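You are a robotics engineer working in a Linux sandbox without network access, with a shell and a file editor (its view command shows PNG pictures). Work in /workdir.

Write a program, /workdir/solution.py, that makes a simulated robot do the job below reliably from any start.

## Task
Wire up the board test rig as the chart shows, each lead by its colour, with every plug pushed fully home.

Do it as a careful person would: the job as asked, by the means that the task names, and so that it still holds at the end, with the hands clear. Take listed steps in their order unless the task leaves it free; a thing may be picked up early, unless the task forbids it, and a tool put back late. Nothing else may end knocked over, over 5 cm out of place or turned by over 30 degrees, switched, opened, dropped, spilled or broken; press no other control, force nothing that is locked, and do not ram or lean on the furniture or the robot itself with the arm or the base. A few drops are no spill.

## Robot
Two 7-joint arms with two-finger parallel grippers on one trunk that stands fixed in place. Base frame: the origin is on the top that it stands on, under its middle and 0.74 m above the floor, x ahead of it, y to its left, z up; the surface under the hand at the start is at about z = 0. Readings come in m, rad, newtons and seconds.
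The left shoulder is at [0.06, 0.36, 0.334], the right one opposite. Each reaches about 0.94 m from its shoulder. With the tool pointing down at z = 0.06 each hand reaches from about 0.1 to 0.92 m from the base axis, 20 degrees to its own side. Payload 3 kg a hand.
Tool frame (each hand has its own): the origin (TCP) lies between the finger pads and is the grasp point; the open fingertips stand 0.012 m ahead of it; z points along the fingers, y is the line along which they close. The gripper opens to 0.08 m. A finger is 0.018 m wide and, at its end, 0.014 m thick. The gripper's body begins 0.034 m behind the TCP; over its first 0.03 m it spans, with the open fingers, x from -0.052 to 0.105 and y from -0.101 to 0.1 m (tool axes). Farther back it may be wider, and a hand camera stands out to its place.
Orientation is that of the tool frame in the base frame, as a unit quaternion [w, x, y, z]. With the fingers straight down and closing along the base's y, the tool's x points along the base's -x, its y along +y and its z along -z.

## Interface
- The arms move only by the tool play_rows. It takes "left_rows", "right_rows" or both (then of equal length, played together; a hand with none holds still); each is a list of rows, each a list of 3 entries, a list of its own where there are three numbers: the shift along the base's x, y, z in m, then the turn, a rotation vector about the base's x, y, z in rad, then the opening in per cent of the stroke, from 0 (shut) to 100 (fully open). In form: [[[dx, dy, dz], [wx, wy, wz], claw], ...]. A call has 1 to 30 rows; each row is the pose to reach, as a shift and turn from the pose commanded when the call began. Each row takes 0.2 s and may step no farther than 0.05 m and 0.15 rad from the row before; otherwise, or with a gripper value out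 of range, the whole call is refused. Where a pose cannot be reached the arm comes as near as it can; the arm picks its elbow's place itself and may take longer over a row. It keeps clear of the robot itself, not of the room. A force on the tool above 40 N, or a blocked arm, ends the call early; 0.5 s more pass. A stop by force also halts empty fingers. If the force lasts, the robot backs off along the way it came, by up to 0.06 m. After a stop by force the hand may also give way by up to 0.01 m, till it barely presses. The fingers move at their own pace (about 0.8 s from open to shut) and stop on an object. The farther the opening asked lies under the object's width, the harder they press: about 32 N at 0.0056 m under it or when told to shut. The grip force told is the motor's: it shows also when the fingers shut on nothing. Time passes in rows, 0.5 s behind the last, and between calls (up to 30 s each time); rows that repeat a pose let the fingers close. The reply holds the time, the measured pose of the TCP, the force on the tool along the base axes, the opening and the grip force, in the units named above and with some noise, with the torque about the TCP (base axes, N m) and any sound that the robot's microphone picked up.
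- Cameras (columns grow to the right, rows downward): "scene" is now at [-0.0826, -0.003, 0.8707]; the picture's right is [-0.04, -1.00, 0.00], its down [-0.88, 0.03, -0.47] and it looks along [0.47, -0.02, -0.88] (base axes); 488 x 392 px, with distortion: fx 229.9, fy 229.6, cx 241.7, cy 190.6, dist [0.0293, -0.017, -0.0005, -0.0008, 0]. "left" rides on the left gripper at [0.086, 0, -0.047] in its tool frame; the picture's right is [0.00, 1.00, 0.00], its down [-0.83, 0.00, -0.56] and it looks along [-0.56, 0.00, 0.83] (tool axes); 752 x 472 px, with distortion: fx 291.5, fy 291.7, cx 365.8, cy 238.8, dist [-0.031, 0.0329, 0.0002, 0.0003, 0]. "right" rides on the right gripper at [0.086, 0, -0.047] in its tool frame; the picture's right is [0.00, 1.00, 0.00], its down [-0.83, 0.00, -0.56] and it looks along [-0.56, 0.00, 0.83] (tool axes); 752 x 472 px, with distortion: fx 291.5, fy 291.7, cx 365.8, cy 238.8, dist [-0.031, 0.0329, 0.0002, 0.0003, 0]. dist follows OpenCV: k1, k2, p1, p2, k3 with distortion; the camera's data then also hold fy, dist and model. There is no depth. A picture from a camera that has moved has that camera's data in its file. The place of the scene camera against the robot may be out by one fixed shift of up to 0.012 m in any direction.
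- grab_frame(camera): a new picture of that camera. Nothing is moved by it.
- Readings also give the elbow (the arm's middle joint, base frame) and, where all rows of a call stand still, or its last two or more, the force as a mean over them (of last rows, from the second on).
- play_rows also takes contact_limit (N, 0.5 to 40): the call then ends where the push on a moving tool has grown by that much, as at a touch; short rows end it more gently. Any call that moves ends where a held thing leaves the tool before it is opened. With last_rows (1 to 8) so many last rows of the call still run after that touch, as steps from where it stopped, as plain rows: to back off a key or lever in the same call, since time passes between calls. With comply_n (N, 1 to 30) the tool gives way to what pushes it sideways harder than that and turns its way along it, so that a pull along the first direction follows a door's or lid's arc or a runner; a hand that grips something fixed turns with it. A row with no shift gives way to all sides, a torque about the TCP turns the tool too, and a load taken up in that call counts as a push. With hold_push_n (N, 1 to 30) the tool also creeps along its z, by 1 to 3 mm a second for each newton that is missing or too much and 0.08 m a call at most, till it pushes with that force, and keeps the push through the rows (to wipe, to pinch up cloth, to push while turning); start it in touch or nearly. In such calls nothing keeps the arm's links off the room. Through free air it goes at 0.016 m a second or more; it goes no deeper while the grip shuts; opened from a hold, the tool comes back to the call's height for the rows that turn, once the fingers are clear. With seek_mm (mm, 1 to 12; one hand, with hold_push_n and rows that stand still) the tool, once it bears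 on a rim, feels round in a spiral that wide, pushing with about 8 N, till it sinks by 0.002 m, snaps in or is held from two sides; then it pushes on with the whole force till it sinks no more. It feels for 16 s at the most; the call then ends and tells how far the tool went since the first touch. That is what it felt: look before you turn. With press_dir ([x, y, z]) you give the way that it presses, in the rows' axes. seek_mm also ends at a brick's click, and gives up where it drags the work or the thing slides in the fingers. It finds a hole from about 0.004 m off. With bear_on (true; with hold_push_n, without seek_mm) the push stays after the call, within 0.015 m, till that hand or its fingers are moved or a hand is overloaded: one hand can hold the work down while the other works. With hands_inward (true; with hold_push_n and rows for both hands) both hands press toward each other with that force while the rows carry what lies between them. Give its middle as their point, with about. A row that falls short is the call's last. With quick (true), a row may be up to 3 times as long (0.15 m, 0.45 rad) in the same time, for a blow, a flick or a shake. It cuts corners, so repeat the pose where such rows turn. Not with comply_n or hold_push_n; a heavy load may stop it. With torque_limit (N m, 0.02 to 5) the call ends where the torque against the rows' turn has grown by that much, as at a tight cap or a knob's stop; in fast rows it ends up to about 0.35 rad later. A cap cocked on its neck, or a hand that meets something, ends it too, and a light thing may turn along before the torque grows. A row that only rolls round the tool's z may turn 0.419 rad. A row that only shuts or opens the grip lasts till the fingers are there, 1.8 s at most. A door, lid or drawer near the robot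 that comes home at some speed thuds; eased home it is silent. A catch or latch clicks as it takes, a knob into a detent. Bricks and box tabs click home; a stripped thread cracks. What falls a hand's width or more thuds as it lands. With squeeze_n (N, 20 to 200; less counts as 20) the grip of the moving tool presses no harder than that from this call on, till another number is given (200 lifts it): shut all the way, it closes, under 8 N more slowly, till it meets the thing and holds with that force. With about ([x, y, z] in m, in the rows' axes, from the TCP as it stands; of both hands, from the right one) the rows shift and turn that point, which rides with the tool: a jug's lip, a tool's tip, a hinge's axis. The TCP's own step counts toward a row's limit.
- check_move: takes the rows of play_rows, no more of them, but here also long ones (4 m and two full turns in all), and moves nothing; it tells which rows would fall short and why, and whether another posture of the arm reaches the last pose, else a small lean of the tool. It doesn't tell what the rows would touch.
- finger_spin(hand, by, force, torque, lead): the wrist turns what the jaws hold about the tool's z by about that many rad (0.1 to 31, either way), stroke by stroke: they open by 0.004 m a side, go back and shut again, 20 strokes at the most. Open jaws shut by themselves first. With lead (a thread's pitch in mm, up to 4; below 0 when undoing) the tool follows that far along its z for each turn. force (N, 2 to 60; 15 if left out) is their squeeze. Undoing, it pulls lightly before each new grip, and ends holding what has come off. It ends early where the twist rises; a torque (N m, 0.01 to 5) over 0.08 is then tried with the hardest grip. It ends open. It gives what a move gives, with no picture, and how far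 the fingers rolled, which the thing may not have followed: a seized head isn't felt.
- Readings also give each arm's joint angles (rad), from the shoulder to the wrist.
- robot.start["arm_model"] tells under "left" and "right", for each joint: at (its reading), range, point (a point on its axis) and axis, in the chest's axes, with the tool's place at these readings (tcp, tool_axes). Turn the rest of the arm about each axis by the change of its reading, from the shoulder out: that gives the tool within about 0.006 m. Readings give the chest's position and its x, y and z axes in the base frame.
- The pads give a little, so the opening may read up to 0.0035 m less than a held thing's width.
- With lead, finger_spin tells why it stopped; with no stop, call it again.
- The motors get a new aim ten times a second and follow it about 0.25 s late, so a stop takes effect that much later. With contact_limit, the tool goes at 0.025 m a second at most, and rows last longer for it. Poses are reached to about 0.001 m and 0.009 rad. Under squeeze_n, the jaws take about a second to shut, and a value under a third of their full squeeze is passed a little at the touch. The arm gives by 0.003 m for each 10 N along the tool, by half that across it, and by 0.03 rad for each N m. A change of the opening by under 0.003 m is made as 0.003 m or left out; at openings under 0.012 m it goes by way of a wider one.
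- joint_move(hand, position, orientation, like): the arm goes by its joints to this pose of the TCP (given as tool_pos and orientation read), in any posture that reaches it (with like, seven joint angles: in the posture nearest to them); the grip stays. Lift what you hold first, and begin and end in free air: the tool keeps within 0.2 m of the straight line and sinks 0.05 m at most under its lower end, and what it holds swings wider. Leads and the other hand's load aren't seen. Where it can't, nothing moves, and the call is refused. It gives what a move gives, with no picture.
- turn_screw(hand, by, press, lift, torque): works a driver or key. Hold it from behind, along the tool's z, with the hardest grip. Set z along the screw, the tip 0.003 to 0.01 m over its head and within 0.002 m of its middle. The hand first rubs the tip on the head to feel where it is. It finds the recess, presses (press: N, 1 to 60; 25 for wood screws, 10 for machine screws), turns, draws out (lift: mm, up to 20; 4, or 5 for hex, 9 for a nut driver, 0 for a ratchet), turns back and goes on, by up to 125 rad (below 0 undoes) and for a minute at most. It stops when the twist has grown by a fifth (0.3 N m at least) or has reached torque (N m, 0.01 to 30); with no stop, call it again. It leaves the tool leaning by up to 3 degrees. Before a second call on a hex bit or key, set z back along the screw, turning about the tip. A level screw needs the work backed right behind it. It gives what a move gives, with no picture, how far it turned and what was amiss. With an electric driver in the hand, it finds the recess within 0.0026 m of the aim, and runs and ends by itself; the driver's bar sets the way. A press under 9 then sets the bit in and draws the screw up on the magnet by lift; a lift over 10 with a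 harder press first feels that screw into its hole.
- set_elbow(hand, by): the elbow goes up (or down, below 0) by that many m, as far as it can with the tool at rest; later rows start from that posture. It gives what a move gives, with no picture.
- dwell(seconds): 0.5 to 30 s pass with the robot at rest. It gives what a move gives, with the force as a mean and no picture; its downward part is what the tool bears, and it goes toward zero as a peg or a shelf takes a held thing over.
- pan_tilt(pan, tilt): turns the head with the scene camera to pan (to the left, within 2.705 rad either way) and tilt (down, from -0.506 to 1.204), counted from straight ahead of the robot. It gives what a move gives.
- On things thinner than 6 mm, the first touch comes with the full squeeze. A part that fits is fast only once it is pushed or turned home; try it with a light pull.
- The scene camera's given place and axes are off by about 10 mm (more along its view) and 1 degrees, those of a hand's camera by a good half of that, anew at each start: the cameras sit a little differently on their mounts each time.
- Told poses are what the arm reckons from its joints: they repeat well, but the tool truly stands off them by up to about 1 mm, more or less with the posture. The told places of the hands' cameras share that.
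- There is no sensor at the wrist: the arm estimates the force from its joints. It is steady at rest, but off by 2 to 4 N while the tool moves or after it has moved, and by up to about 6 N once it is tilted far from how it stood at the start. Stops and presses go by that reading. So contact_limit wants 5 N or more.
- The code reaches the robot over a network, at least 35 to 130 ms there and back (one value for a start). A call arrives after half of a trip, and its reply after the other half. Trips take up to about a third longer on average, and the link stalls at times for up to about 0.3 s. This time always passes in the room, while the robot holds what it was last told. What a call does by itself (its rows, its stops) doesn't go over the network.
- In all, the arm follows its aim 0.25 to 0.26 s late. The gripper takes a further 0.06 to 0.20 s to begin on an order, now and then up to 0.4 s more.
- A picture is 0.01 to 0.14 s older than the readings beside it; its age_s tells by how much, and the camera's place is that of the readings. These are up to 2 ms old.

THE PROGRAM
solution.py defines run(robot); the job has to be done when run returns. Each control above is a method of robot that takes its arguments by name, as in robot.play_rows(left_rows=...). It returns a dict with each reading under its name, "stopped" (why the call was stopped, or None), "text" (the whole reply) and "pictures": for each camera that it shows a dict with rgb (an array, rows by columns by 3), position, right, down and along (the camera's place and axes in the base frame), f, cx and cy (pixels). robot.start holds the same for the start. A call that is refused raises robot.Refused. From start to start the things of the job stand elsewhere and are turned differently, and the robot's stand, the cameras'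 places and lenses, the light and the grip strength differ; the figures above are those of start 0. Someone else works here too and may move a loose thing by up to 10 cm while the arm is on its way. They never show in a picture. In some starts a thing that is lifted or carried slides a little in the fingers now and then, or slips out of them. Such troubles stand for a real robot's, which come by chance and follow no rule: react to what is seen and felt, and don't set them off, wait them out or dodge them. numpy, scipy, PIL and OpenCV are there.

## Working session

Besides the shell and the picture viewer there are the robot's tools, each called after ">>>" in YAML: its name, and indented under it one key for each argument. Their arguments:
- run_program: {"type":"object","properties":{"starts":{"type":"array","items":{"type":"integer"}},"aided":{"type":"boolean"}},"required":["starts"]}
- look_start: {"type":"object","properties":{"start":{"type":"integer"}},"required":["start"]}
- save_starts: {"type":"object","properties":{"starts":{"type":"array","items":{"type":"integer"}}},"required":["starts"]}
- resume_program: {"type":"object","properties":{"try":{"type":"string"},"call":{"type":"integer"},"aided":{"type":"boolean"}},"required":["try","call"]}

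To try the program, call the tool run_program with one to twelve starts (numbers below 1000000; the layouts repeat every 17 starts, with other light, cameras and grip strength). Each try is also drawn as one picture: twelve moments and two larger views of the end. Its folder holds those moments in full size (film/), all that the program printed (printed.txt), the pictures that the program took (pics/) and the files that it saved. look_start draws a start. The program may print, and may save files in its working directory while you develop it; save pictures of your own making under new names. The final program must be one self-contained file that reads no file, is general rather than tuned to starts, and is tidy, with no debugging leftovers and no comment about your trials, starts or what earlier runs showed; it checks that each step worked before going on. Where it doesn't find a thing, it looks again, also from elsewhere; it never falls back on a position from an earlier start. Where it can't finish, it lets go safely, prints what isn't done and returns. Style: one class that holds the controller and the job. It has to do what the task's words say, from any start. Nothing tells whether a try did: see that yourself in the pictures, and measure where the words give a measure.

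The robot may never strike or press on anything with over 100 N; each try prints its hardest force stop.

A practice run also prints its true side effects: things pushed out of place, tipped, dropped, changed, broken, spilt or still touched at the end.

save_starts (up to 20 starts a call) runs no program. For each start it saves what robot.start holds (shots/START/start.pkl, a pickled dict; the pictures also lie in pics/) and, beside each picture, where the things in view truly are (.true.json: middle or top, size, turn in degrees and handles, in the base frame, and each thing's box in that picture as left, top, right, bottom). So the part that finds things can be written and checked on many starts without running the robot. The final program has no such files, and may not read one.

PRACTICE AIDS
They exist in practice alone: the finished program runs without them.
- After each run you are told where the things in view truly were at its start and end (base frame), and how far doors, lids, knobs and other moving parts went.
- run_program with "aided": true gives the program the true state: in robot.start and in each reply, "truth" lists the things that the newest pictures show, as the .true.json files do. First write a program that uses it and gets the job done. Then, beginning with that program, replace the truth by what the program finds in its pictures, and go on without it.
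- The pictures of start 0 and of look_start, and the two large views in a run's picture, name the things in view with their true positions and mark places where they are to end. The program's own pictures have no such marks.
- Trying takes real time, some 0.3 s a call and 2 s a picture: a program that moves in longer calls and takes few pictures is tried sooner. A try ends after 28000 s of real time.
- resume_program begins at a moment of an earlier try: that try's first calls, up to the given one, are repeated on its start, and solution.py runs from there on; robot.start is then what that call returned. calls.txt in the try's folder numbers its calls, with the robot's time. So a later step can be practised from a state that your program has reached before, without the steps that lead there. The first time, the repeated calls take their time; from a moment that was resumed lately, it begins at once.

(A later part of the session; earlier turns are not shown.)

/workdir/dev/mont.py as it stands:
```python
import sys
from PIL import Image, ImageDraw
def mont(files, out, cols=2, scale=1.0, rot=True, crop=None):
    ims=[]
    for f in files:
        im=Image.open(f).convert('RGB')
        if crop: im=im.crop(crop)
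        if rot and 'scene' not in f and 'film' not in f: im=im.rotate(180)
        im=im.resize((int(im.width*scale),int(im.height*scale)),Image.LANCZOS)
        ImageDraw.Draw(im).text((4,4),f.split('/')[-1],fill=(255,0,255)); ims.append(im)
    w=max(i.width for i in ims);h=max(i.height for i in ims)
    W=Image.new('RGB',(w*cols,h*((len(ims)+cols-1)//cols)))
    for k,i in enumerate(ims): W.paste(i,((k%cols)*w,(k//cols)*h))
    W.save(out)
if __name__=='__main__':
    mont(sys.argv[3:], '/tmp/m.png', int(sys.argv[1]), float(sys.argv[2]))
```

```bash
cd /workdir; cat src/d_cam.py src/f_plug.py
```

```text
# ---------------------------------------------------------------- cameras

def told_pose(picture):
    axes = np.array([picture["right"], picture["down"], picture["along"]], float).T
    return np.array(picture["position"], float), Rotation.from_matrix(axes).as_matrix()


def make_view(picture, nominal=(np.zeros(3), np.eye(3)), error=np.zeros(6)):
    """A picture with the poses of its camera and of the tool that carries it at nominal, off by error."""
    told = told_pose(picture)
    lens = np.array([[picture["f"], 0, picture["cx"]], [0, picture["fy"], picture["cy"]], [0, 0, 1]])
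    return SimpleNamespace(rgb=picture["rgb"], lens=lens, dist=np.array(picture["dist"], float),
                           pose=compose(told, (error[:3], turn(error[3:]))), tool=compose(told, invert(nominal)))


def project(view, points):
    local = within(view.pose, points)
    x, y = np.moveaxis(np.clip(local[..., :2] / np.maximum(local[..., 2:], 1e-4), -3, 3), -1, 0)
    k1, k2, p1, p2, k3 = view.dist
    r2 = np.minimum(x * x + y * y, 3.0)
    gain = 1 + r2 * (k1 + r2 * (k2 + r2 * k3))
    u = x * gain + 2 * p1 * x * y + p2 * (r2 + 2 * x * x)
    v = y * gain + 2 * p2 * x * y + p1 * (r2 + 2 * y * y)
    return np.stack([u, v], -1) * np.diag(view.lens)[:2] + view.lens[:2, 2]


def in_picture(view, pixels, margin=2):
    return ((pixels > margin) & (pixels < np.array(view.rgb.shape[1::-1]) - 1 - margin)).all(-1)


def sample(image, pixels, how=cv2.INTER_LINEAR):
    return cv2.remap(image, pixels.astype(np.float32), None, how, borderMode=cv2.BORDER_REPLICATE)


def plane_grid(corner, across, down, width, height):
    return corner + np.arange(width)[None, :, None] * across + np.arange(height)[:, None, None] * down


def colour_score(rgb, grey, colour):
    """How far each pixel differs toward a lead's colour from grey, the bench's colour in that light."""
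    r, g, b = np.moveaxis(np.log((rgb + 4.0) / (grey + 4.0)), -1, 0)
    if colour == "black":
        return -np.maximum(np.maximum(r, g), b)
    if colour == "white":
        return np.minimum(np.minimum(r, g), b)
    if colour == "yellow":
        return np.minimum(r, g) - b
    own, first, second = {"red": (r, g, b), "green": (g, r, b), "blue": (b, r, g)}[colour]
    return own - np.maximum(first, second)


def colour_share(rgb, grey, colour, shades=False):
    """From 0 to 1, how much each pixel has a lead's colour.

    With shades, black and white get a longer scale, on which a plug's edge shows against its shadow.
    """
    scale = SHADE_SCALES[colour] if shades and colour in SHADE_SCALES else COLOUR_SCALES[colour]
    return np.interp(colour_score(rgb, grey, colour), scale, (0, 1)).astype(np.float32)

# ---------------------------------------------------------------- seeing the plugs

def body_points(shape):
    """Points on a plug's body, a box with rounded edges, in the plug's frame."""
    normals = box_points((-1, 1), (-1, 1), (-1, 1), 0.9)
    normals /= np.linalg.norm(normals, axis=1, keepdims=True)
    normals = np.vstack([normals, np.eye(3), -np.eye(3)])
    corners = box_points((EDGE_RADIUS - BODY_LENGTH, -EDGE_RADIUS),
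                         np.array([-1, 1]) * (shape.half_width - EDGE_RADIUS),
                         np.array([-1, 1]) * (shape.half_height - EDGE_RADIUS), 1.0)
    return (corners[:, None] + EDGE_RADIUS * normals).reshape(-1, 3)


def outline(view, pose, shape, count=72):
    """Points of the body's outline (plug's frame) with their outward normals in the picture."""
    points = body_points(shape)
    pixels = project(view, place(pose, points))
    hull = cv2.convexHull(pixels.astype(np.float32), returnPoints=False)[:, 0]
    hull = np.r_[hull, hull[0]]
    way = np.r_[0, np.cumsum(np.linalg.norm(np.diff(pixels[hull], axis=0), axis=1))]
    stops = np.linspace(0, way[-1], count, endpoint=False)
    points = np.column_stack([np.interp(stops, way, axis) for axis in points[hull].T])
    pixels = project(view, place(pose, points))
    normals = (np.roll(pixels, -1, 0) - np.roll(pixels, 1, 0))[:, ::-1] * [1, -1]
    normals /= np.linalg.norm(normals, axis=1, keepdims=True) + 1e-9
    boot = place(pose, [[-BODY_LENGTH, 0, 0], [-BODY_LENGTH - BOOT_LENGTH - 0.006, 0, -0.001]])
    boot_radius = 0.0038 * view.lens[0, 0] / max(within(view.pose, boot[0])[2], 0.02)
    free = (segment_distance(pixels, *project(view, boot)) > boot_radius) & in_picture(view, pixels)
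    return points[free], normals[free]


def edge_drops(share, pixels, normals, span):
    """How steeply the share falls outward at offsets of up to span pixels from each outline point."""
    offsets = np.arange(-span - 1, span + 1.01, 0.25)
    profiles = sample(share, pixels[:, None] + offsets[:, None] * normals[:, None])
    return offsets[4:-4], profiles[:, :-8] - profiles[:, 8:]


def fit_plug(view, grey, colour, pose, spread, reach):
    """Moves a plug's pose till its outline lies on the edges in a picture.

    spread is how far the pose may be off along and about the plug's axes, and reach how many
    pixels off the plug is looked for. Gives the pose and which points of the outline fit.
    """
    def moved(step):
        pivot = np.array([-BODY_LENGTH / 2, 0, 0])
        rotation = turn(step[3:] * spread[3:])
        return compose(pose, (pivot + step[:3] * spread[:3] - rotation @ pivot, rotation))

    share = colour_share(view.rgb, grey, colour, shades=True)
    step, spread = np.zeros(6), np.asarray(spread, float)
    for span in (None, 3.0, 2.0, 1.5):
        points, normals = outline(view, moved(step), PLUGS[colour])
        if len(points) < 10:
            return pose, np.zeros(1, bool)
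        pixels, rows = project(view, place(moved(step), points)), np.arange(len(points))
        offsets, drops = edge_drops(share, pixels, normals, span or reach)
        if span is None:
            shifts = box_points((-reach, reach), (-reach, reach), (0, 0), 0.5)[::2, :2]
            shifts = shifts[np.linalg.norm(shifts, axis=1) < reach]
            columns = np.round(4 * (shifts @ normals.T + reach)).astype(int)
            support = np.sqrt(np.maximum(drops - 0.04, 0))[rows, columns].sum(1)
            edges, found = pixels + shifts[support.argmax()], rows >= 0
        else:
            best = np.argmax(drops * np.exp(-0.5 * (offsets / span) ** 2), axis=1)
            weights = np.maximum(drops, 0) ** 2 * (np.abs(offsets - offsets[best, None]) < 1.3) + 1e-9
            edges = pixels + normals * (weights @ offsets / weights.sum(1))[:, None]
            found = drops[rows, best] > 0.17

        def misfit(trial):
            return np.sum((project(view, place(moved(trial), points)) - edges) * normals, axis=1)

        def residuals(trial):
            error = misfit(trial)[found] / ((span or reach) / 2.5)
            return np.r_[np.sign(error) * np.sqrt(np.log1p(error ** 2)), trial]

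        step = least_squares(residuals, step, max_nfev=8).x
    return moved(step), found & (np.abs(misfit(step)) < 1.0)


def bench_map(view, rig, plugged):
    """The bench round the camera as seen from above, 1 mm to a pixel, with the part that is in sight."""
    camera = within(rig, view.pose[0])
    reach = min(1.1 * camera[2], 0.34)
    depth = np.clip(0.16 - camera[0], 0.2, rig[0][0] - 0.13)
    grid = plane_grid(place(rig, [-0.003, camera[1] + reach, 0.007]), -0.001 * rig[1][:, 1],
                      -0.001 * rig[1][:, 0], int(2000 * reach), int(1000 * depth))
    pixels = project(view, grid)
    hidden = np.zeros(view.rgb.shape[:2], np.uint8)
    for name in plugged:
        block = box_points((-0.036, 0), (-0.009, 0.009), (-0.008, 0.008), 1.0)
        block = project(view, place((socket_point(rig, name), rig[1]), block))
        cv2.fillConvexPoly(hidden, cv2.convexHull(block.astype(np.int32)), 1)
    under_fingers = pixels[..., 1] < view.lens[1, 2] + 0.34 * view.lens[1, 1]
    shown = in_picture(view, pixels) & under_fingers
    seen = shown & (sample(hidden, pixels, cv2.INTER_NEAREST) == 0)
    shown[-1] = shown[:, 0] = shown[:, -1] = False
    rgb = sample(view.rgb, pixels)
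    tint = np.median(rgb[seen], axis=0) if seen.any() else np.ones(3)
    light = np.where(seen, rgb.mean(2), tint.mean()).astype(np.uint8)
    grey = cv2.medianBlur(light, 61)[..., None] * tint / max(tint.mean(), 1)
    inner = cv2.erode(shown.astype(np.uint8), np.ones((45, 45), np.uint8))
    return SimpleNamespace(view=view, grid=grid, rgb=rgb, seen=seen, inner=inner, grey=grey, tint=tint)


def on_map(bench, point):
    """Whether a plug at a point would show on a bench map."""
    corner = bench.grid[0, 0]
    row, column = (round((point - corner) @ (step - corner) / 1e-6) for step in (bench.grid[1, 0], bench.grid[0, 1]))
    return row < bench.inner.shape[0] and 0 <= column < bench.inner.shape[1] and bench.inner[max(row, 0), column]


def plug_pattern(shape, yaw):
    """Weights that answer with 1 to a plug on the bench map, with its body's middle in the centre."""
    down, across = np.mgrid[-34:35, -34:35] * 0.001
    ahead = -down * np.cos(yaw) - across * np.sin(yaw)
    side = np.abs(down * np.sin(yaw) - across * np.cos(yaw))
    body = (np.abs(ahead) < 0.012) & (side < shape.half_width)
    flanks = body & (side > 0.003)
    tail = (ahead < -0.016) & (ahead > -0.032) & (side < 0.002)
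    around = ((np.abs(ahead + 0.004) < 0.018) & (np.abs(side - shape.half_width - 0.008) < 0.002)
              | (np.abs(ahead - 0.023) < 0.003) & (side < shape.half_width))
    parts = ((body, 0.3), (flanks, 0.5), (tail, 0.2), (around, -0.8))
    return sum(weight * part / part.sum() for part, weight in parts).astype(np.float32)


def grey_near(bench, point):
    nearest = np.linalg.norm(bench.grid[::4, ::4] - point, axis=-1).argmin()
    return bench.grey[::4, ::4].reshape(-1, 3)[nearest]


def find_plugs(bench, rig, colour):
    """The loose plugs of one colour in a view from above, the clearest first."""
    shape = PLUGS[colour]
    share = colour_share(bench.rgb, bench.grey, colour) * bench.seen
    yaws = np.arange(36) * np.pi / 18
    answers = np.array([cv2.filter2D(share, -1, plug_pattern(shape, yaw), borderType=cv2.BORDER_CONSTANT)
                        for yaw in yaws])
    best, plugs = answers.max(0) * bench.inner, []
    for _ in range(5):
        row, column = np.unravel_index(best.argmax(), best.shape)
        score = best[row, column]
        if score < 0.45:
            break
        cv2.circle(best, (int(column), int(row)), 11, 0, -1)
        middle = np.r_[bench.grid[row, column, :2], shape.half_height]
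        rotation = rig[1] @ heading(yaws[answers[:, row, column].argmax()])
        pose, fits = fit_plug(bench.view, grey_near(bench, middle), colour,
                              (middle + rotation[:, 0] * BODY_LENGTH / 2, rotation),
                              [0.004, 0.004, 0.001, 0.02, 0.02, 0.2], 5.0)
        middle = place(pose, [-BODY_LENGTH / 2, 0, 0])
        if fits.sum() > 0.5 * max(len(fits), 50) and all(
                np.linalg.norm(middle - other.middle) > 0.011 for other in plugs):
            plugs.append(SimpleNamespace(colour=colour, shape=shape, pose=pose, middle=middle,
                                         clarity=score + fits.mean()))
    return sorted(plugs, key=lambda plug: -plug.clarity)


def plug_at_socket(bench, socket, colour):
    """The plug of this colour that sticks in a socket, wholly or in part, in a view from above, or None."""
    shape, fitted = PLUGS[colour], []
    for back in (0.0, 0.006, 0.012):
        start = shifted(socket, -back * socket[1][:, 0])
        pose, fits = fit_plug(bench.view, grey_near(bench, start[0] - [0.03, 0, 0]), colour, start,
                              [0.003, 0.001, 0.0005, 0.02, 0.02, 0.05], 4.0)
        out = -within(socket, pose[0])[0]
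        if fits.sum() > 0.4 * max(len(fits), 50) and -0.003 < out < shape.pin:
            fitted.append(SimpleNamespace(colour=colour, shape=shape, pose=pose, clarity=fits.mean(), out=out, bench=bench,
                                          middle=place(pose, [-BODY_LENGTH / 2, 0, 0])))
    return max(fitted, key=lambda plug: plug.clarity, default=None)


def lead_masks(bench):
    """Where each lead shows on the bench map; dark patches that only line another lead are its shadow."""
    masks = {}
    for colour in PLUGS:
        grey = cv2.dilate(bench.grey, np.ones((51, 51))) if colour == "white" else bench.grey
        score = colour_score(bench.rgb, grey, colour)
        shares = {"black": (0.45, 0.55), "white": (0.08, 0.35)}.get(colour, (0.25, 1.0))
        least, most = np.interp(shares, (0, 1), COLOUR_SCALES[colour])
        mask = (score > np.clip(0.55 * cv2.dilate(score, np.ones((7, 7))), least, most)) & bench.seen
        masks[colour] = cv2.morphologyEx(mask.astype(np.uint8), cv2.MORPH_OPEN, np.ones((2, 2)))
    others = cv2.dilate(sum(masks.values()) - masks["black"], np.ones((13, 13)))
    count, labels = cv2.connectedComponents(masks["black"])
    masks["black"] *= np.bincount(labels[others == 0], minlength=count)[labels] > 20
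    return masks


def map_leads(bench, rig, plugged):
    """For each colour, the points of the bench map that its lead covers and which of them are as wide as a plug.

    A lead that is plugged in hangs above the bench near the rig, so its points are also given at that height.
    """
    camera, leads = bench.view.pose[0], {}
    for colour, mask in lead_masks(bench).items():
        wide = cv2.morphologyEx(mask, cv2.MORPH_OPEN, cv2.getStructuringElement(cv2.MORPH_ELLIPSE, (9, 9))) > 0
        points = raised = bench.grid[mask > 0]
        hangs = colour in plugged.values()
        for _ in range(2 * hangs):
            height = np.interp(-within(rig, raised)[:, 0], (0.045, 0.16), (SOCKET_HEIGHT, 0.007))
            raised = camera + (points - camera) * ((camera[2] - height) / (camera[2] - points[:, 2]))[:, None]
        done = list(plugged.values()).count(colour) == 2
        leads[colour] = SimpleNamespace(points=points, raised=raised, wide=wide[mask > 0] & (not done), hangs=hangs)
    return leads


def follow_cable(plug, points):
    """Frames 1 cm apart along a plug's axis and on along its cable, each facing the way to the plug's pin."""
    frames = [(place(plug.pose, [-back, 0, 0]), heading(yaw_of(plug.pose[1]))) for back in (0.014, 0.024, 0.034)]
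    hidden = 0
    while len(frames) < 25 and hidden < 4:
        x, y, _ = within(frames[-1], points).T
        ahead = (np.abs(np.hypot(x, y) - 0.01) < 0.002) & (np.abs(y) < -0.7 * x)
        hidden = 0 if ahead.sum() > 3 else hidden + 1
        rotation = frames[-1][1] @ heading(0 if hidden else np.median(np.arctan(y[ahead] / x[ahead])))
        frames.append((frames[-1][0] - 0.01 * rotation[:, 0], rotation))
    return frames[:len(frames) - hidden]


def crossings(loose):
    """The pairs of colours whose loose leads cross each other."""
    def straddles(first, second):
        along, offset = np.diff(first, axis=0)[:, None], second - first[:-1, None]
        left = along[..., 0] * offset[..., 1] > along[..., 1] * offset[..., 0]
        return left[:, 1:] != left[:, :-1]

    lines = [(colour, np.array([point for point, _ in plug.cable])) for colour in loose for plug in loose[colour]]
    return {frozenset((first, second)) for (first, a), (second, b) in itertools.combinations(lines, 2)
            if first != second and (straddles(a, b) & straddles(b, a).T).any()}


def survey_plug(plug, leads):
    """Notes a plug's cable and what is in the fingers' way near it: other plugs, lying and hanging cables."""
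    shape, plug.cable, plug.crowding = plug.shape, follow_cable(plug, leads[plug.colour].points), {}
    bodies, lying, hanging = [], [], []
    for colour, lead in leads.items():
        x, y, _ = within(plug.pose, lead.points).T
        beside = (x > -BODY_LENGTH - BOOT_LENGTH) & (x < 0.003) & (np.abs(y) < shape.half_width + 0.003)
        own = (x > -0.002) & (x < shape.pin + 0.003) & (np.abs(y) < shape.half_width) & (colour in ("white", "black"))
        if colour == "black":
            own |= beside & (np.abs(y) > shape.half_width - 0.001)
        if colour == plug.colour:
            own |= beside
            for (start, _), (end, _) in zip(plug.cable, plug.cable[1:]):
                own |= segment_distance(lead.points[:, :2], start[:2], end[:2]) < 0.005
        on_top = np.sum(beside & ~own & (np.abs(y) < 0.004)) > 15
        bodies.append(lead.points[~own & lead.wide])
        lying.append(lead.raised[~own & (lead.raised[:, 2] < 0.022)])
        hanging.append(lead.raised[~own & (lead.hangs or on_top)])
        near = ~own & (np.abs(x + GRIP_BACK) < 0.016) & (np.abs(y) < 0.026)
        plug.crowding[colour] = min(near.sum() / 100, 0.6) + min(np.sum(near & lead.wide) / 30, 1.5) + on_top
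    plug.bodies, plug.lying, plug.hanging = np.vstack(bodies), np.vstack(lying), np.vstack(hanging)


def area_within(points, frame, xs, half_width):
    """How many square millimetres the points of a bench map cover in a strip along a frame's x axis."""
    x, y, _ = within(frame, points).T
    return int(np.sum((x > xs[0]) & (x < xs[1]) & (np.abs(y) < half_width)))
```

```bash
cd /workdir; python3 dev/ev.py 017_start18 | grep -v seek | cut -c1-220
```

```text
== 017_start18
# (white, (jig USB, flash unit USB))
#50 r white 441,-128 y-16 c1.9 >USB s0.3  
#76 r white 426,-173 y1 c2.0 >USB s0.0  
# (green, (voltage meter COM))
#101 r green 434,30 y18 c2.0 >COM s-0.2  
#128 FETCH r green 421,65 y50 c1.9 >GND @-24 s-0.6  
# (red, (supply +, current meter A))
#149 l red 325,100 y5 c1.9 >+ s-0.1  
#179 r red 336,65 y-69 c2.0 >A s0.2  
# (yellow, (current meter COM, jig BAT+))
#204 r yellow 398,-49 y46 c1.9 >COM s0.0 l14  L370,54
   #210 !! take ('something lies under the hand')
#215 r yellow 398,-49 y46 c1.9 >COM s0.0 l17  L370,54
   #221 !! take ('something lies under the hand')
#226 FETCH r yellow 398,-49 y46 c1.9 >COM @-34 s0.0 l17  L370,54
   #231 !! take ('something lies under the hand')
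#236 FETCH r yellow 398,-49 y46 c1.9 >COM @-44 s-0.0 l44  L370,54
#260 r yellow 373,112 y3 c2.0 >COM s0.0  
   #284 !! push_home ('the plug does not snap home')
   #291 > reseat (yellow, current meter COM)
#302 r yellow 353,110 y5 c1.9 >COM s0.0  
   #335 !! push_home ('the plug does not snap home')
   #342 > reseat (yellow, current meter COM)
   PRINT The yellow lead has to wait: its plug cannot be brought home
# (black, (supply -, jig BAT-))
#362 r black 342,254 y16 c1.9 >- s0.0  
#402 r black 335,302 y21 c1.9 >BAT- s0.0 l99 h119 
   #405 #405 REFUSED joint_move it found no way there; not
# (green, (jig GND))
#434 FETCH r green 430,-125 y23 c1.9 >GND @-34 s-0.3  
   #440 !! take ('the cable is not between the fingers')
#447 r green 433,-130 y10 c2.0 >GND s-0.2  
# (blue, (jig RAIL, voltage meter V))
#476 l blue 352,-259 y-15 c1.9 >RAIL s0.0  
   #480 #480 REFUSED joint_move it found no way there; not
#515 l blue 346,-290 y-71 c2.0 >V s0.2  
# (yellow, (current meter COM, jig BAT+))
#573 r yellow 304,108 y122 c1.9 >BAT+ s0.0 l114 h74 
   #604 !! next_step LookupError('a plug lies where no hand can take it')
   PRINT The yellow lead has to wait: a plug lies where no hand can take 
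# (yellow, (current meter COM))
   #637 !! next_step LookupError('a plug lies where no hand can take it')
   PRINT The yellow lead has to wait: a plug lies where no hand can take 
# (yellow, (current meter COM))
   #670 !! next_step LookupError('a plug lies where no hand can take it')
   PRINT The yellow lead has to wait: a plug lies where no hand can take 
# (yellow, (current meter COM))
   #703 !! next_step LookupError('a plug lies where no hand can take it')
   PRINT The yellow lead has to wait: a plug lies where no hand can take 
```

```bash
cd /workdir; cat dev/hook.py dev/pics.py dev/over.py; cat dev/ev.py; ls runs/017_start18 runs/017_start18/pics | head -30
```

```text
# ================= practice only
import pickle as _pk, functools as _ft, traceback as _tb
np.set_printoptions(precision=1, suppress=True, linewidth=250)
_LOG = []; _F = [None]; _ST = SimpleNamespace(n=0, pic=None, truth=None, clock=0)
def _say(*a): print(*a, file=_F[0], flush=True)
def _pose(p): return '%s e%s' % (np.asarray(p[0]) * 1000, Rotation.from_matrix(p[1]).as_euler('xyz', degrees=True))
def _fmt(v):
    if isinstance(v, tuple) and len(v) == 2 and getattr(v[1], 'shape', 0) == (3, 3): return _pose(v)
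    if isinstance(v, np.ndarray): return str(v * 1000) if v.size <= 7 else 'arr'
    if isinstance(v, SimpleNamespace):
        if hasattr(v, 'clarity'): return '<%s %s yaw %.0f c%.2f%s>' % (v.colour, v.middle * 1000, np.degrees(yaw_of(v.pose[1])), v.clarity, ' out %.1f' % (v.out * 1000) if hasattr(v, 'out') else '')
        if hasattr(v, 'tilt'): return '<at %s yaw %.1f tilt %.2f b%d l%d h%d>' % (v.point[:2] * 1000, v.yaw, v.tilt, v.bodies, v.lying, v.hanging)
        if hasattr(v, 'plugging'): return '%s %s %s >%s %s land %s cost %.1f' % ('PLUG' if v.plugging else 'FETCH', v.hand[0], _fmt(v.plug), v.name, _fmt(v.grasp), _fmt(v.landing), v.cost)
        if hasattr(v, 'plugs'): return ' '.join(_fmt(p) for c in v.plugs for p in v.plugs[c])
        return '_'
    if isinstance(v, (list, tuple)): return '(' + ', '.join(_fmt(x) for x in v) + ')'
    if isinstance(v, set): return str([tuple(x) for x in v])
    if isinstance(v, dict): return '{}'
    if isinstance(v, float): return '%.3f' % v
    return str(v)[:60]
def _slim(v):
    if isinstance(v, SimpleNamespace):
        if hasattr(v, 'grid'): return ('bench', _slim(v.view))
        if hasattr(v, 'plugging'): return SimpleNamespace(**{k: _slim(x) for k, x in vars(v).items()})
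        if hasattr(v, 'lens') or hasattr(v, 'clarity'): return SimpleNamespace(**{k: x for k, x in vars(v).items() if k not in ('rgb', 'bench', 'bodies', 'lying', 'hanging')})
        return v
    if isinstance(v, np.ndarray): return v if v.size < 400 else None
    if isinstance(v, (list, tuple)): return type(v)(_slim(x) for x in v)
    if isinstance(v, dict): return {k: _slim(x) for k, x in v.items()}
    return v if isinstance(v, (str, int, float, type(None), np.number)) else None
class _Proxy:
    def __init__(s, r): s.r = r; s.start = r.start; s.Refused = r.Refused
    def __getattr__(s, name):
        def call(**kw):
            _ST.n += 1
            try: l = getattr(s.r, name)(**kw)
            except s.r.Refused as e: _say('   #%d REFUSED' % _ST.n, name, e, np.array(kw.get('position', 0)) * 1000, np.array(kw.get('like', 0))); raise
            if name == 'grab_frame':
                _ST.pic = (_ST.n + 4, kw['camera']); _ST.truth = l.get('truth')
                _LOG.append(dict(f='pic', n=_ST.n, cam=kw['camera'], truth=_ST.truth, pic={k: v for k, v in l['pictures'][kw['camera']].items() if k != 'rgb'}))
                _say('   #%d PIC' % _ST.n); return l
            h = kw.get('hand') or ('left' if 'left_rows' in kw else 'right'); _ST.clock = l['clock']
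            cmd = np.array(kw[h + '_rows'][-1][0]) * 1000 if name == 'play_rows' else ''
            _say('   #%d %s %s t%.0f' % (_ST.n, name[:5], h[0], l['clock']), cmd, '->', np.array(l[h + '_tool_pos']) * 1000, 'F', np.array(l.get(h + '_mean force', l[h + '_force'])), 'g%.1f' % (l[h + '_finger_gap'] * 1000),
                 'q', np.array(l[h + '_joint angles']) if name != 'play_rows' or kw.get('contact_limit') == 10 else '', l.get('heard') or '', 'STOP ' + l['stopped'][:130] if l['stopped'] else '', l['text'][:300] if 'seek_mm' in kw else '')
            _LOG.append(dict(f='call', n=_ST.n, name=name, hand=h, state={k: v for k, v in l.items() if k not in ('pictures', 'text', 'truth')}))
            return l
        return call
def _wrap(f, method, before, cond=lambda a, k: True):
    @_ft.wraps(f)
    def g(*a, **k):
        b = a[1:] if method else a
        if before: _say('>', f.__name__, _fmt([x for x in b if not hasattr(x, 'grid')]))
        try: r = f(*a, **k)
        except Exception as e:
            if before: _say('!!', f.__name__, repr(e))
            raise
        if not cond(a, k): return r
        if f.__name__ == 'look': r.pic = _ST.pic; return r
        if f.__name__ == 'fit_plug': _say('=', 'fit', _pose(a[3]), '->', _pose(r[0]), '%d/%d' % (r[1].sum(), len(r[1])))
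        elif r is not None or not before: _say('=', f.__name__, _fmt(r))
        _LOG.append(dict(f=f.__name__, n=_ST.n, args=_slim(b), kw=k, ret=_slim(r), pic=_ST.pic))
        if f.__name__ in ('take', 'aim') and _ST.truth:
            col = b[0].colour if f.__name__ != 'look_down' else 'none'
            _say('  truth', [(np.array(t['centre']) * 1000, t['yaw'] + 90, t['tilt']) for t in _ST.truth if t['name'] == col + ' test plug'])
        return r
    return g
for _n in ('take', 'carry_out', 'lay_out', 'aim', 'enter', 'push_home', 'next_step', 'let_go', 'lay_down', 'shed_cable', 'reseat', 'inspect', 'measure_rig', 'locate', 'check_plugs', 'read_chart', 'pull_out'):
    if hasattr(RigWirer, _n): setattr(RigWirer, _n, _wrap(getattr(RigWirer, _n), True, True))
for _n in ('look_down', 'look'): setattr(RigWirer, _n, _wrap(getattr(RigWirer, _n), True, False))
for _n in ('adjust', 'socket_offset', 'next_sockets', 'crossings', 'sweep_start', 'laying_pose', 'plug_at_socket', 'hold_on'):
    if _n != 'hold_on': globals()[_n] = _wrap(globals()[_n], False, False)
fit_plug = _wrap(fit_plug, False, False, lambda a, k: a[5] not in (4.0, 5.0))
def print(*a, _p=print, **k):
    if 'file' in k or str(a[0]).startswith(('plugged', 'Trace')): _p(*a, **k)
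    else: _p('PRINT', *a, file=_F[0])
def run(robot):
    _F[0] = open('notes.txt', 'w'); w = RigWirer(_Proxy(robot))
    try: w.run()
    except Exception: _say(_tb.format_exc()); print('Trace', _tb.format_exc()[-400:])
    print('plugged', len(w.plugged), 't', _ST.clock, 'calls', _ST.n)
    _pk.dump(dict(log=_LOG, rigs=w.rigs, nominal=w.nominal, error=w.mount_error, plugged=w.plugged), open('log.pkl', 'wb'))
import sys; sys.path.insert(0,'/workdir/dev')
from viz import *
from mont import mont
D=load(sys.argv[1]); mont([D['file'][int(n)] for n in sys.argv[4:]],'/tmp/m.png',int(sys.argv[2]),float(sys.argv[3]))
import sys; sys.path.insert(0,'/workdir/dev')
from viz import *
D=load(sys.argv[1]); lo,hi=int(sys.argv[2]),int(sys.argv[3]); step=int(sys.argv[4]) if len(sys.argv)>4 else 1
L=[l for l in D['log'] if l['f']=='look_down' and lo<=l['n']<=hi and D['pics'][l['n']]['pic']['position'][2]>0.28][::step][:12]
ims=[]
for l in L:
    n=l['n']; v=getview(D,n); rig=D['rigs'][D['pics'][n]['cam']]
    y=within(rig,v.pose[0])[1]
    grid=plane_grid(place(rig,[0.015,y+0.27,0.01]),np.array([0,-0.00125,0]),np.array([-0.00125,0,0]),432,240)
    im=sample(v.rgb,project(v,grid),cv2.INTER_CUBIC); im=np.clip(im*(130/np.median(im)),0,255).astype(np.uint8)
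    cv2.putText(im,str(n),(5,230),0,.7,(255,0,255),2); ims.append(im)
sheet(ims,3)
import sys,re
for run in sys.argv[1:]:
    print('==',run); last=''; n=0; out=[]
    for l in open(f'/workdir/runs/{run}/notes.txt'):
        m=re.match(r'   #(\d+) ',l)
        if m: n=int(m.group(1))
        l=re.sub(r'\s+',' ',l.strip())
        if l.startswith('> carry_out'):
            g=re.match(r'> carry_out \((\w+) (\w) <(\w+) \[ ?(\S+) (\S+) \S+ ?\] yaw (\S+) c(\S+)> >(.*?) <at \[ ?(\S+) .*?\] yaw (\S+) tilt (\S+) (.*)> land (.*) cost (\S+)\)',l).groups()
            land='' if g[12]=='None' else 'L%.0f,%.0f'%tuple(float(x) for x in g[12].strip('[] ').split()[:2])
            out.append(f"#{n} {'' if g[0]=='PLUG' else 'FETCH '}{g[1]} {g[2]} {float(g[3]):.0f},{float(g[4]):.0f} y{g[5]} c{float(g[6]):.1f} >{g[7].split()[-1]} {'@%.0f '%float(g[8]) if g[0]!='PLUG' else ''}s{g[9]} {g[11].replace('b0 ','').replace('l0 ','').replace('h0','')} {land}")
        elif l.startswith('!!'):
            msg=l.split(' ',2)[2]
            if msg!=last: out.append(f'   #{n} {l[:110].replace("RuntimeError","")}')
            last=msg; continue
        elif l.startswith(('> shed','> reseat','> pull_out')) or 'REFUSED' in l: out.append(f'   #{n} {l[:50]}')
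        elif 'clock:' in l or ('STOP' in l and re.search('sank|felt|seek|spiral',l)): out.append(f'   #{n} seek')
        elif 'STOP' in l and 'changed by' not in l: out.append(f'   #{n} '+l[l.find('STOP'):][:100])
        elif ' pop' in l: out.append(f'   #{n} POP')
        elif l.startswith("= next_sockets"): out.append("#"+l[14:])
        elif l.startswith("PRINT The"): out.append('   '+l[:70])
        elif 'thud' in l: out.append(f'   #{n} thud')
        last=''
    import os
    if os.environ.get('Q'): out=[o for i,o in enumerate(out) if 'seek' not in o and (o[0]!='#' or 'FETCH' in o or ' L' in o or any(x[0]!='#' and 'seek' not in x for x in __import__('itertools').takewhile(lambda x:x[0]!='#',out[i+1:])))]
    print('\n'.join(out))
runs/017_start18:
calls.txt
film
film.png
log.pkl
notes.txt
pics
printed.txt
solution.py

runs/017_start18/pics:
000_left.json
000_left.png
000_right.json
000_right.png
000_scene.json
000_scene.png
012_scene.json
012_scene.png
019_left.json
019_left.png
021_left.json
021_left.png
024_left.json
024_left.png
026_left.json
026_left.png
032_left.json
032_left.png
034_left.json
```

```bash
cd /workdir; python3 dev/ev.py 017_start41 017_start48 | grep -v seek | cut -c1-200
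```

```text
== 017_start41
# (white, (jig USB, flash unit USB))
#52 l white 356,-140 y5 c1.9 >USB s0.0  
#77 l white 374,-175 y6 c1.8 >USB s0.0  
# (green, (jig GND, voltage meter COM))
#102 l green 338,14 y-20 c1.9 >COM s0.0  L390,-135
   #115 #115 REFUSED joint_move it found no way there; not
#141 l green 383,-127 y-10 c2.0 >GND s0.0 h64 
# (black, (supply -, jig BAT-))
#178 r black 375,271 y22 c1.9 >BAT- s0.0  
   #181 #181 REFUSED joint_move it found no way there; not
#218 r black 363,302 y72 c1.9 >- s0.0  
# (red, (supply +, current meter A))
#253 FETCH l red 433,147 y50 c2.0 >+ @-114 s-0.1 l5  
   #265 !! lay_down ('the lead is caught or has left the fingers')
   #266 !! lay_down ('the lead is caught or has left the fingers')
   PRINT The plug is put down on the spot: the lead is caught or has left
   #269 > shed_cable (1)
   #272 > shed_cable (1)
   #280 !! next_step LookupError('a plug lies where no hand can take it')
   PRINT The red lead has to wait: a plug lies where no hand can take it
# (yellow, (current meter COM, jig BAT+))
#284 l yellow 361,-32 y58 c1.9 >BAT+ s-0.2  L390,139
   #295 #295 REFUSED joint_move it found no way there; not
   #298 #298 REFUSED joint_move it found no way there; not
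   #301 #301 REFUSED joint_move it found no way there; not
   #304 #304 REFUSED joint_move it found no way there; not
   #307 #307 REFUSED joint_move it found no way there; not
   #309 STOP stopped in row 11 (left hand): the arm was blocked (upper arm on something outside); the comman
   #309 !! lay_out ('the lead is caught or has left the fingers')
   #311 #311 REFUSED joint_move it found no way there; not
   #313 STOP stopped in row 2 (left hand): the arm was blocked (upper arm on something outside); the command
   #313 !! lay_down ('the lead is caught or has left the fingers')
   PRINT The plug is put down on the spot: the lead is caught or has left
   #317 STOP stopped (left hand): the arm was blocked; the commanded pose is now the measured one
   #317 !! next_step ('stopped (left hand): the arm was blocked; the commanded pose is now the measured on
   #318 STOP stopped (left hand): the arm was blocked (forearm on something outside); the commanded pose is 
   #318 !! next_step ('stopped (left hand): the arm was blocked (forearm on something outside); the comman
   #319 STOP stopped (left hand): the arm was blocked (forearm on something outside); the commanded pose is 
   #319 !! next_step ('stopped (left hand): the arm was blocked (forearm on something outside); the comman
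   #320 STOP stopped (left hand): the arm was blocked (forearm on something outside); the commanded pose is 
   #320 !! next_step ('stopped (left hand): the arm was blocked (forearm on something outside); the comman
   #321 STOP stopped (left hand): the arm was blocked (forearm on something outside); the commanded pose is 
   #321 !! next_step ('stopped (left hand): the arm was blocked (forearm on something outside); the comman
   PRINT The yellow lead has to wait: its plug cannot be brought home
# (blue, (jig RAIL, voltage meter V))
   #322 STOP stopped (left hand): the arm was blocked (forearm on something outside); the commanded pose is 
   #322 !! next_step ('stopped (left hand): the arm was blocked (forearm on something outside); the comman
   #323 STOP stopped (left hand): the arm was blocked; the commanded pose is now the measured one
   #323 !! next_step ('stopped (left hand): the arm was blocked; the commanded pose is now the measured on
   #324 STOP stopped (left hand): the arm was blocked (forearm on something outside); the commanded pose is 
   #324 !! next_step ('stopped (left hand): the arm was blocked (forearm on something outside); the comman
   #325 STOP stopped (left hand): the arm was blocked (forearm on something outside); the commanded pose is 
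   #325 !! next_step ('stopped (left hand): the arm was blocked (forearm on something outside); the comman
   #326 STOP stopped (left hand): the arm was blocked (forearm on something outside); the commanded pose is 
   #326 !! next_step ('stopped (left hand): the arm was blocked (forearm on something outside); the comman
   #327 STOP stopped (left hand): the arm was blocked (forearm on something outside); the commanded pose is 
   #327 !! next_step ('stopped (left hand): the arm was blocked (forearm on something outside); the comman
   PRINT The blue lead has to wait: its plug cannot be brought home
   #328 STOP stopped (left hand): the arm was blocked (forearm on something outside); the commanded pose is 
   #328 !! inspect ('stopped (left hand): the arm was blocked (forearm on something outside); the commande
# (red, (supply +, current meter A))
   #329 STOP stopped (left hand): the arm was blocked (forearm on something outside); the commanded pose is 
   #329 !! next_step ('stopped (left hand): the arm was blocked (forearm on something outside); the comman
#338 FETCH r red 424,220 y-2 c1.7 >A @-158 s0.4 l12 h12 
#364 FETCH l red 397,217 y-9 c1.8 >A @-14 s0.0 b2 l25 h171 
   #372 !! take ('something lies under the hand')
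#381 FETCH r red 397,220 y-7 c1.9 >A @-126 s0.4 l29  
#408 r red 378,218 y-0 c1.9 >A s0.0 l12 h170 
   #445 !! push_home ('the plug does not snap home')
   #452 > reseat (red, current meter A)
#472 r red 374,177 y-3 c2.0 >A s0.0  
#506 r red 355,277 y65 c1.9 >+ s0.0  
# (yellow, (current meter COM, jig BAT+))
#535 r yellow 370,114 y-39 c2.0 >COM s0.2 l66 h95 
#567 l yellow 326,48 y-139 c2.0 >BAT+ s0.6  
# (blue, (jig RAIL, voltage meter V))
#602 l blue 411,-264 y1 c2.0 >RAIL s-0.0 h167 
#646 FETCH l blue 410,-292 y-55 c1.9 >V @-44 s0.8 h70 
   #655 !! take ('something lies under the hand')
#671 FETCH l blue 410,-292 y-55 c1.9 >V @-84 s0.3 h122 
#694 l blue 353,-174 y-70 c1.9 >V s0.4 l28 h84 
   #703 !! take ('something lies under the hand')
#708 l blue 356,-174 y-68 c1.9 >V s0.4 l40 h106 
   #750 !! push_home ('the plug does not snap home')
   #757 > reseat (blue, voltage meter V)
#769 l blue 394,-138 y-39 c1.9 >V s0.2  
   #800 !! push_home ('the plug does not snap home')
   #807 > reseat (blue, voltage meter V)
#819 FETCH l blue 456,-141 y-63 c2.0 >V @-86 s1.2 h149 
   #827 !! take ('the cable is not between the fingers')
   PRINT The blue lead has to wait: its plug cannot be brought home
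# (blue, (voltage meter V))
   #862 !! next_step LookupError('a plug lies where no hand can take it')
   PRINT The blue lead has to wait: a plug lies where no hand can take it
# (blue, (voltage meter V))
   #894 !! next_step LookupError('a plug lies where no hand can take it')
   PRINT The blue lead has to wait: a plug lies where no hand can take it
# (blue, (voltage meter V))
   #928 !! next_step LookupError('a plug lies where no hand can take it')
   PRINT The blue lead has to wait: a plug lies where no hand can take it
== 017_start48
   #7 STOP stopped (right hand): the force on the tool passed its limit at 40 N (the readings are from aft
   #12 STOP stopped (right hand): the force on the tool passed its limit at 40 N (the readings are from aft
# (red, (supply +, current meter A))
#66 r red 384,36 y20 c2.0 >+ s-0.2  L338,85
#107 FETCH r red 381,114 y-56 c1.9 >A @-44 s0.8  
   #112 !! take ('something lies under the hand')
#118 FETCH r red 382,115 y-56 c1.9 >A @-141 s0.4  
   #130 > shed_cable (1)
   #133 > shed_cable (1)
   #136 > shed_cable (2)
   #139 thud
#143 FETCH r red 178,180 y-64 c1.9 >A @-14 s0.6  
#159 r red 322,80 y21 c2.0 >A s0.0  
# (white, (jig USB, flash unit USB))
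#190 l white 334,-203 y-16 c1.9 >USB s0.0  
#228 l white 322,-243 y-16 c1.8 >USB s0.0  
# (green, (jig GND, voltage meter COM))
#265 l green 298,-58 y-77 c1.9 >COM s0.0 l56  L298,-123
#309 l green 292,-128 y-26 c1.5 >GND s0.0 l23  
   #333 !! push_home ('the plug does not snap home')
   #340 > reseat (green, jig GND)
#360 l green 255,-140 y-31 c1.6 >GND s0.0  
# (yellow, (current meter COM, jig BAT+))
#389 l yellow 358,-111 y-27 c1.9 >COM s0.0  
#415 l yellow 339,-148 y-28 c1.8 >BAT+ s0.0 h124 
# (black, (supply -, jig BAT-))
#449 r black 217,-14 y95 c1.2 >BAT- s0.0 l119 h156 
   #461 !! take ('the plug is not between the fingers')
#469 r black 225,-11 y104 c1.2 >BAT- s0.0 l103 h133 
   #480 !! take ('the plug is not between the fingers')
#486 FETCH r black 247,126 y102 c1.4 >- @-152 s0.4  
   #495 !! lay_down ('the lead is caught or has left the fingers')
   #496 !! lay_down ('the lead is caught or has left the fingers')
   PRINT The plug is put down on the spot: the lead is caught or has left
   #499 > shed_cable (1)
   #502 > shed_cable (1)
   #505 > shed_cable (2)
   #508 > shed_cable (2)
   #511 > shed_cable (3)
   #513 !! let_go ('a cable holds the hand back')
   #514 > shed_cable (1)
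   #517 > shed_cable (1)
   #520 > shed_cable (2)
   #523 > shed_cable (2)
   #526 > shed_cable (3)
   #528 !! let_go ('a cable holds the hand back')
   #530 STOP stopped (right hand): the force on the tool passed its limit at 46 N (the readings are from aft
   #530 !! next_step ('stopped (right hand): the force on the tool passed its limit at 46 N (the readings 
   #531 > shed_cable (1)
   #534 > shed_cable (1)
   #537 > shed_cable (2)
   #540 > shed_cable (2)
   #543 > shed_cable (3)
   #545 !! let_go ('a cable holds the hand back')
   #546 > shed_cable (1)
   #549 > shed_cable (1)
   #552 > shed_cable (2)
   #555 > shed_cable (2)
   #558 > shed_cable (3)
   #560 !! let_go ('a cable holds the hand back')
   #561 STOP stopped (right hand): the force on the tool passed its limit at 51 N (the readings are from aft
   #561 !! next_step ('stopped (right hand): the force on the tool passed its limit at 51 N (the readings 
   #562 > shed_cable (1)
   #565 > shed_cable (1)
   #568 > shed_cable (2)
   #571 > shed_cable (2)
   #574 > shed_cable (3)
   #576 !! let_go ('a cable holds the hand back')
   #577 > shed_cable (1)
   #580 > shed_cable (1)
   #583 > shed_cable (2)
   #586 > shed_cable (2)
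   #589 > shed_cable (3)
   #591 !! let_go ('a cable holds the hand back')
   #592 STOP stopped (right hand): the force on the tool passed its limit at 46 N (the readings are from aft
   #592 !! next_step ('stopped (right hand): the force on the tool passed its limit at 46 N (the readings 
   #593 > shed_cable (1)
   #596 > shed_cable (1)
   #599 > shed_cable (2)
   #602 > shed_cable (2)
   #605 > shed_cable (3)
   #607 !! let_go ('a cable holds the hand back')
   #608 > shed_cable (1)
   #611 > shed_cable (1)
   #614 > shed_cable (2)
   #617 > shed_cable (2)
   #620 > shed_cable (3)
   #622 !! let_go ('a cable holds the hand back')
   PRINT The black lead has to wait: its plug cannot be brought home
# (blue, (jig RAIL, voltage meter V))
   #623 STOP stopped (right hand): the force on the tool passed its limit at 43 N (the readings are from aft
   #623 !! next_step ('stopped (right hand): the force on the tool passed its limit at 43 N (the readings 
   #624 > shed_cable (1)
#636 l blue 367,-313 y-11 c2.0 >RAIL s0.2 h75 
   #640 #640 REFUSED joint_move it found no way there; not
#678 FETCH l blue 384,-371 y-42 c2.0 >V @-94 s0.0 h95 
   #682 #682 REFUSED joint_move it found no way there; not
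#711 l blue 334,-273 y-59 c1.6 >V s0.6 h121 
   #715 #715 REFUSED joint_move it found no way there; not
   #727 !! aim ('the lead is caught or has left the fingers')
   #730 !! lay_down ('the lead is caught or has left the fingers')
   PRINT The plug is put down on the spot: the lead is caught or has left
#746 l blue 362,-257 y-35 c1.8 >V s0.4 h75 
   #750 #750 REFUSED joint_move it found no way there; not
   #758 !! take ('something lies under the hand')
#773 FETCH l blue 373,-227 y-16 c1.9 >V @-44 s0.2 h50 
   #793 thud
#805 l blue 309,-122 y6 c1.4 >V s-0.1 l99 h189 
   #816 !! take ('something lies under the hand')
   #817 > shed_cable (1)
#824 l blue 306,-114 y-4 c1.5 >V s0.0 l162 h234 
# (black, (supply -, jig BAT-))
#880 r black 278,104 y143 c1.7 >BAT- s0.0 b6 l15 h25 
   #918 !! next_step LookupError('a plug lies where no hand can take it')
   PRINT The black lead has to wait: a plug lies where no hand can take i
# (black, (supply -))
   #952 !! next_step LookupError('a plug lies where no hand can take it')
   PRINT The black lead has to wait: a plug lies where no hand can take i
# (black, (supply -))
   #984 !! next_step LookupError('a plug lies where no hand can take it')
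   PRINT The black lead has to wait: a plug lies where no hand can take i
# (black, (supply -))
   #1018 !! next_step LookupError('a plug lies where no hand can take it')
   PRINT The black lead has to wait: a plug lies where no hand can take i
```

```bash
cd /workdir; python3 dev/over.py 017_start41 0 900 2; cp /tmp/m.png /tmp/m1.png; sed -n '/#253 /,/#281 /p' runs/017_start41/notes.txt | cut -c1-230 | head -70
```

```text
   #253 PIC
= look_down <red [433.1 147.2   6.2] yaw 50 c1.98> <red [443.8 120.2   5.8] yaw 34 c1.93> <yellow [361.9 -33.3   4.5] yaw 58 c1.92> <yellow [390.7 -61.    3.8] yaw 34 c1.90>
= locate <red [433.1 147.2   6.2] yaw 50 c1.98> <red [443.8 120.2   5.8] yaw 34 c1.93> <yellow [361.9 -33.3   4.5] yaw 58 c1.92> <yellow [390.7 -61.    3.8] yaw 34 c1.90>
= next_step FETCH l <red [433.1 147.2   6.2] yaw 50 c1.98> >supply + <at [-113.6    3.9] yaw -0.1 tilt 0.40 b0 l5 h0> land None cost -0.5
> carry_out (FETCH l <red [433.1 147.2   6.2] yaw 50 c1.98> >supply + <at [-113.6    3.9] yaw -0.1 tilt 0.40 b0 l5 h0> land None cost -0.5)
> take (<red [433.1 147.2   6.2] yaw 50 c1.98>, <at [-113.6    3.9] yaw -0.1 tilt 0.40 b0 l5 h0>)
   #254 joint l t505  -> [385.6  88.4 138.9] F [ 2.4  0.3 -0.2] g21.1 q [ 2.3  0.6 -1.4  2.6  0.7  0.6  0.9]   
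   #255 joint l t506  -> [366.9  72.8 135.3] F [2.6 0.6 0.7] g21.1 q [ 2.4  0.7 -1.4  2.6  0.6  0.6  1.3]   
   #256 play_ l t508 [ -0.4   0.2 -74.4] -> [366.5  73.6  60.4] F [2.6 1.5 1.5] g16.0 q    
   #257 play_ l t509 [  0.   -0.6 -25.3] -> [366.3  72.9  34.9] F [ 1.9  0.  -0.2] g16.0 q    
   #258 play_ l t511 [  0.2   0.1 -20. ] -> [366.5  73.3  15.6] F [2.  0.6 2.7] g16.0 q    
   #259 play_ l t513 [0. 0. 0.] -> [366.2  73.1  15.5] F [1.5 0.6 2.3] g2.7 q    
  truth [(array([434., 148.,   6.]), 234.0, 90), (array([445., 121.,   6.]), 201.0, 90)]
   #260 play_ l t515 [-30.8 -32.9   3. ] -> [335.6  39.7  18.4] F [ 3.4 -0.2  1.8] g2.7 q    
   #261 play_ l t516 [-6.  0.  2.] -> [329.9  40.1  20.8] F [7.1 1.  0.4] g2.7 q    
   #262 play_ l t520 [ 0.   0.  74.2] -> [332.1  40.8  92.8] F [10.2  1.5 -4.8] g2.7 q [ 2.4  0.7 -1.2  2.6  0.6  0.6  1.4]   
> lay_down (FETCH l <red [433.1 147.2   6.2] yaw 50 c1.98> >supply + <at [-113.6    3.9] yaw -0.1 tilt 0.40 b0 l5 h0> land None cost -0.5)
= laying_pose [289.7 274.8  14.9] e[180.   22.9 180. ]
   #263 play_ l t527 [ -1.6 156.    1.5] -> [328.3 195.1  95.8] F [ 2.7 -2.1  0.2] g2.7 q [ 2.3  0.3 -1.2  3.   0.8 -0.1  0.6]   
   #264 joint l t529  -> [330.4 196.5  94.3] F [3.2 0.9 0.6] g2.7 q [ 2.4  0.6 -1.2  2.9  1.6  0.2 -0.1]   
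   #265 play_ l t531 [-0.7 78.3  0.7] -> [330.9 219.7  94. ] F [ 5.  -2.5 -0.2] g2.7 q [ 2.4  0.7 -1.2  2.9  1.9  0.3 -0.4]  STOP stopped in row 4 (left hand): the force on the tool changed by as much as was asked; the commanded p
!! lay_down RuntimeError('the lead is caught or has left the fingers')
!! carry_out RuntimeError('the lead is caught or has left the fingers')
PRINT Trouble: the lead is caught or has left the fingers
> let_go ()
> lay_down (FETCH l <red [433.1 147.2   6.2] yaw 50 c1.98> >supply + <at [-113.6    3.9] yaw -0.1 tilt 0.40 b0 l5 h0> land None cost -0.5)
= laying_pose [289.7 274.8  14.9] e[180.   22.9 180. ]
   #266 play_ l t532 [-1.2 55.1  1. ] -> [331.4 225.5  93.5] F [ 5.1 -4.7 -1. ] g2.7 q [ 2.4  0.7 -1.3  2.9  1.9  0.3 -0.5]  STOP stopped in row 2 (left hand): the force on the tool changed by as much as was asked; the commanded p
!! lay_down RuntimeError('the lead is caught or has left the fingers')
PRINT The plug is put down on the spot: the lead is caught or has left the fingers
   #267 play_ l t536 [  0.    0.  -75.5] -> [330.8 227.1  19.1] F [ 3.7 -1.2  2.7] g2.7 q    
   #268 play_ l t538 [0. 0. 0.] -> [330.6 226.6  19.5] F [ 5.2 -1.8  2.5] g13.9 q    
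   #269 play_ l t542 [  0.    0.  230.5] -> [332.6 225.7 100.5] F [ 9.1 -3.  -3.6] g14.3 q [ 2.4  0.6 -1.3  2.9  2.   0.2 -0.6]  STOP stopped in row 12 (left hand): the force on the tool changed by as much as was asked; the comman
> shed_cable (1)
   #270 play_ l t543 [  0.   0. -20.] -> [329.7 226.5  80.5] F [ 3.2 -0.4  1.2] g14.6 q    
   #271 play_ l t544 [  5.2 -39.7   0.2] -> [333.  211.1  79.9] F [  9.3 -12.7  -1.7] g67.7 q [ 2.3  0.7 -1.2  2.9  2.1  0.2 -0.6]  STOP stopped in row 2 (left hand): the force on the tool changed by as much as was asked; the comm
   #272 play_ l t546 [  0.    0.  170.1] -> [337.2 205.8 100.8] F [ 8.1 -7.3 -2.1] g68.7 q [ 2.4  0.6 -1.3  2.9  2.   0.2 -0.6]  STOP stopped in row 5 (left hand): the force on the tool changed by as much as was asked; the command
> shed_cable (1)
   #273 play_ l t546 [  0.   0. -20.] -> [335.6 206.9  81.4] F [ 4.1 -4.7  0.4] g69.0 q    
   #274 play_ l t549 [  4.2 -39.8   1.4] -> [339.6 169.6  82.4] F [1.5 1.6 1.2] g69.7 q [ 2.3  0.6 -1.1  2.8  1.9  0.1 -0.5]   
   #275 play_ l t556 [  0.    0.  167.6] -> [339.9 169.7 250.1] F [ 1.   1.5 -0.7] g69.7 q [ 2.9  1.4 -1.9  2.9  1.2  1.1  0. ]   
> next_step (red, (supply +, current meter A))
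   #276 joint l t558  -> [363.3 221.3 243.2] F [ 0.  -0.8  0. ] g69.7 q [ 2.5  1.  -2.1  2.7  0.9  1.3 -0.2]   
   #277 joint l t559  -> [374.5 246.7 239.9] F [0.2 1.  0. ] g69.7 q [ 2.1  1.  -1.9  2.5  0.8  1.6 -0.4]   
   #278 PIC
= look_down <red [424.3 219.9   6.6] yaw -4 c1.52> <red [431.3 233.6   6.1] yaw 24 c1.30> <yellow [390.7 -59.6   4.8] yaw 34 c1.94> <yellow [361.8 -32.4   5.2] yaw 58 c1.92>
> locate (red)
   #279 joint l t562  -> [444.8 226.5 150.4] F [0.6 1.6 1.5] g69.7 q [ 1.8  1.  -1.5  2.4  1.   1.4 -0.4]   
   #280 PIC
= look_down <red [381.5 227.3   5.8] yaw 177 c1.20> <red [404.6 224.3   6.4] yaw 161 c1.19>
= locate <red [381.5 227.3   5.8] yaw 177 c1.20> <red [404.6 224.3   6.4] yaw 161 c1.19>
!! next_step LookupError('a plug lies where no hand can take it')
PRINT The red lead has to wait: a plug lies where no hand can take it
= next_sockets (yellow, (current meter COM, jig BAT+))
> next_step (yellow, (current meter COM, jig BAT+))
   #281 joint l t564  -> [374.   82.2 239.9] F [ 1.5  0.4 -0.2] g69.7 q [ 2.2  0.9 -1.8  2.3  0.9  1.6 -0.1]   
```

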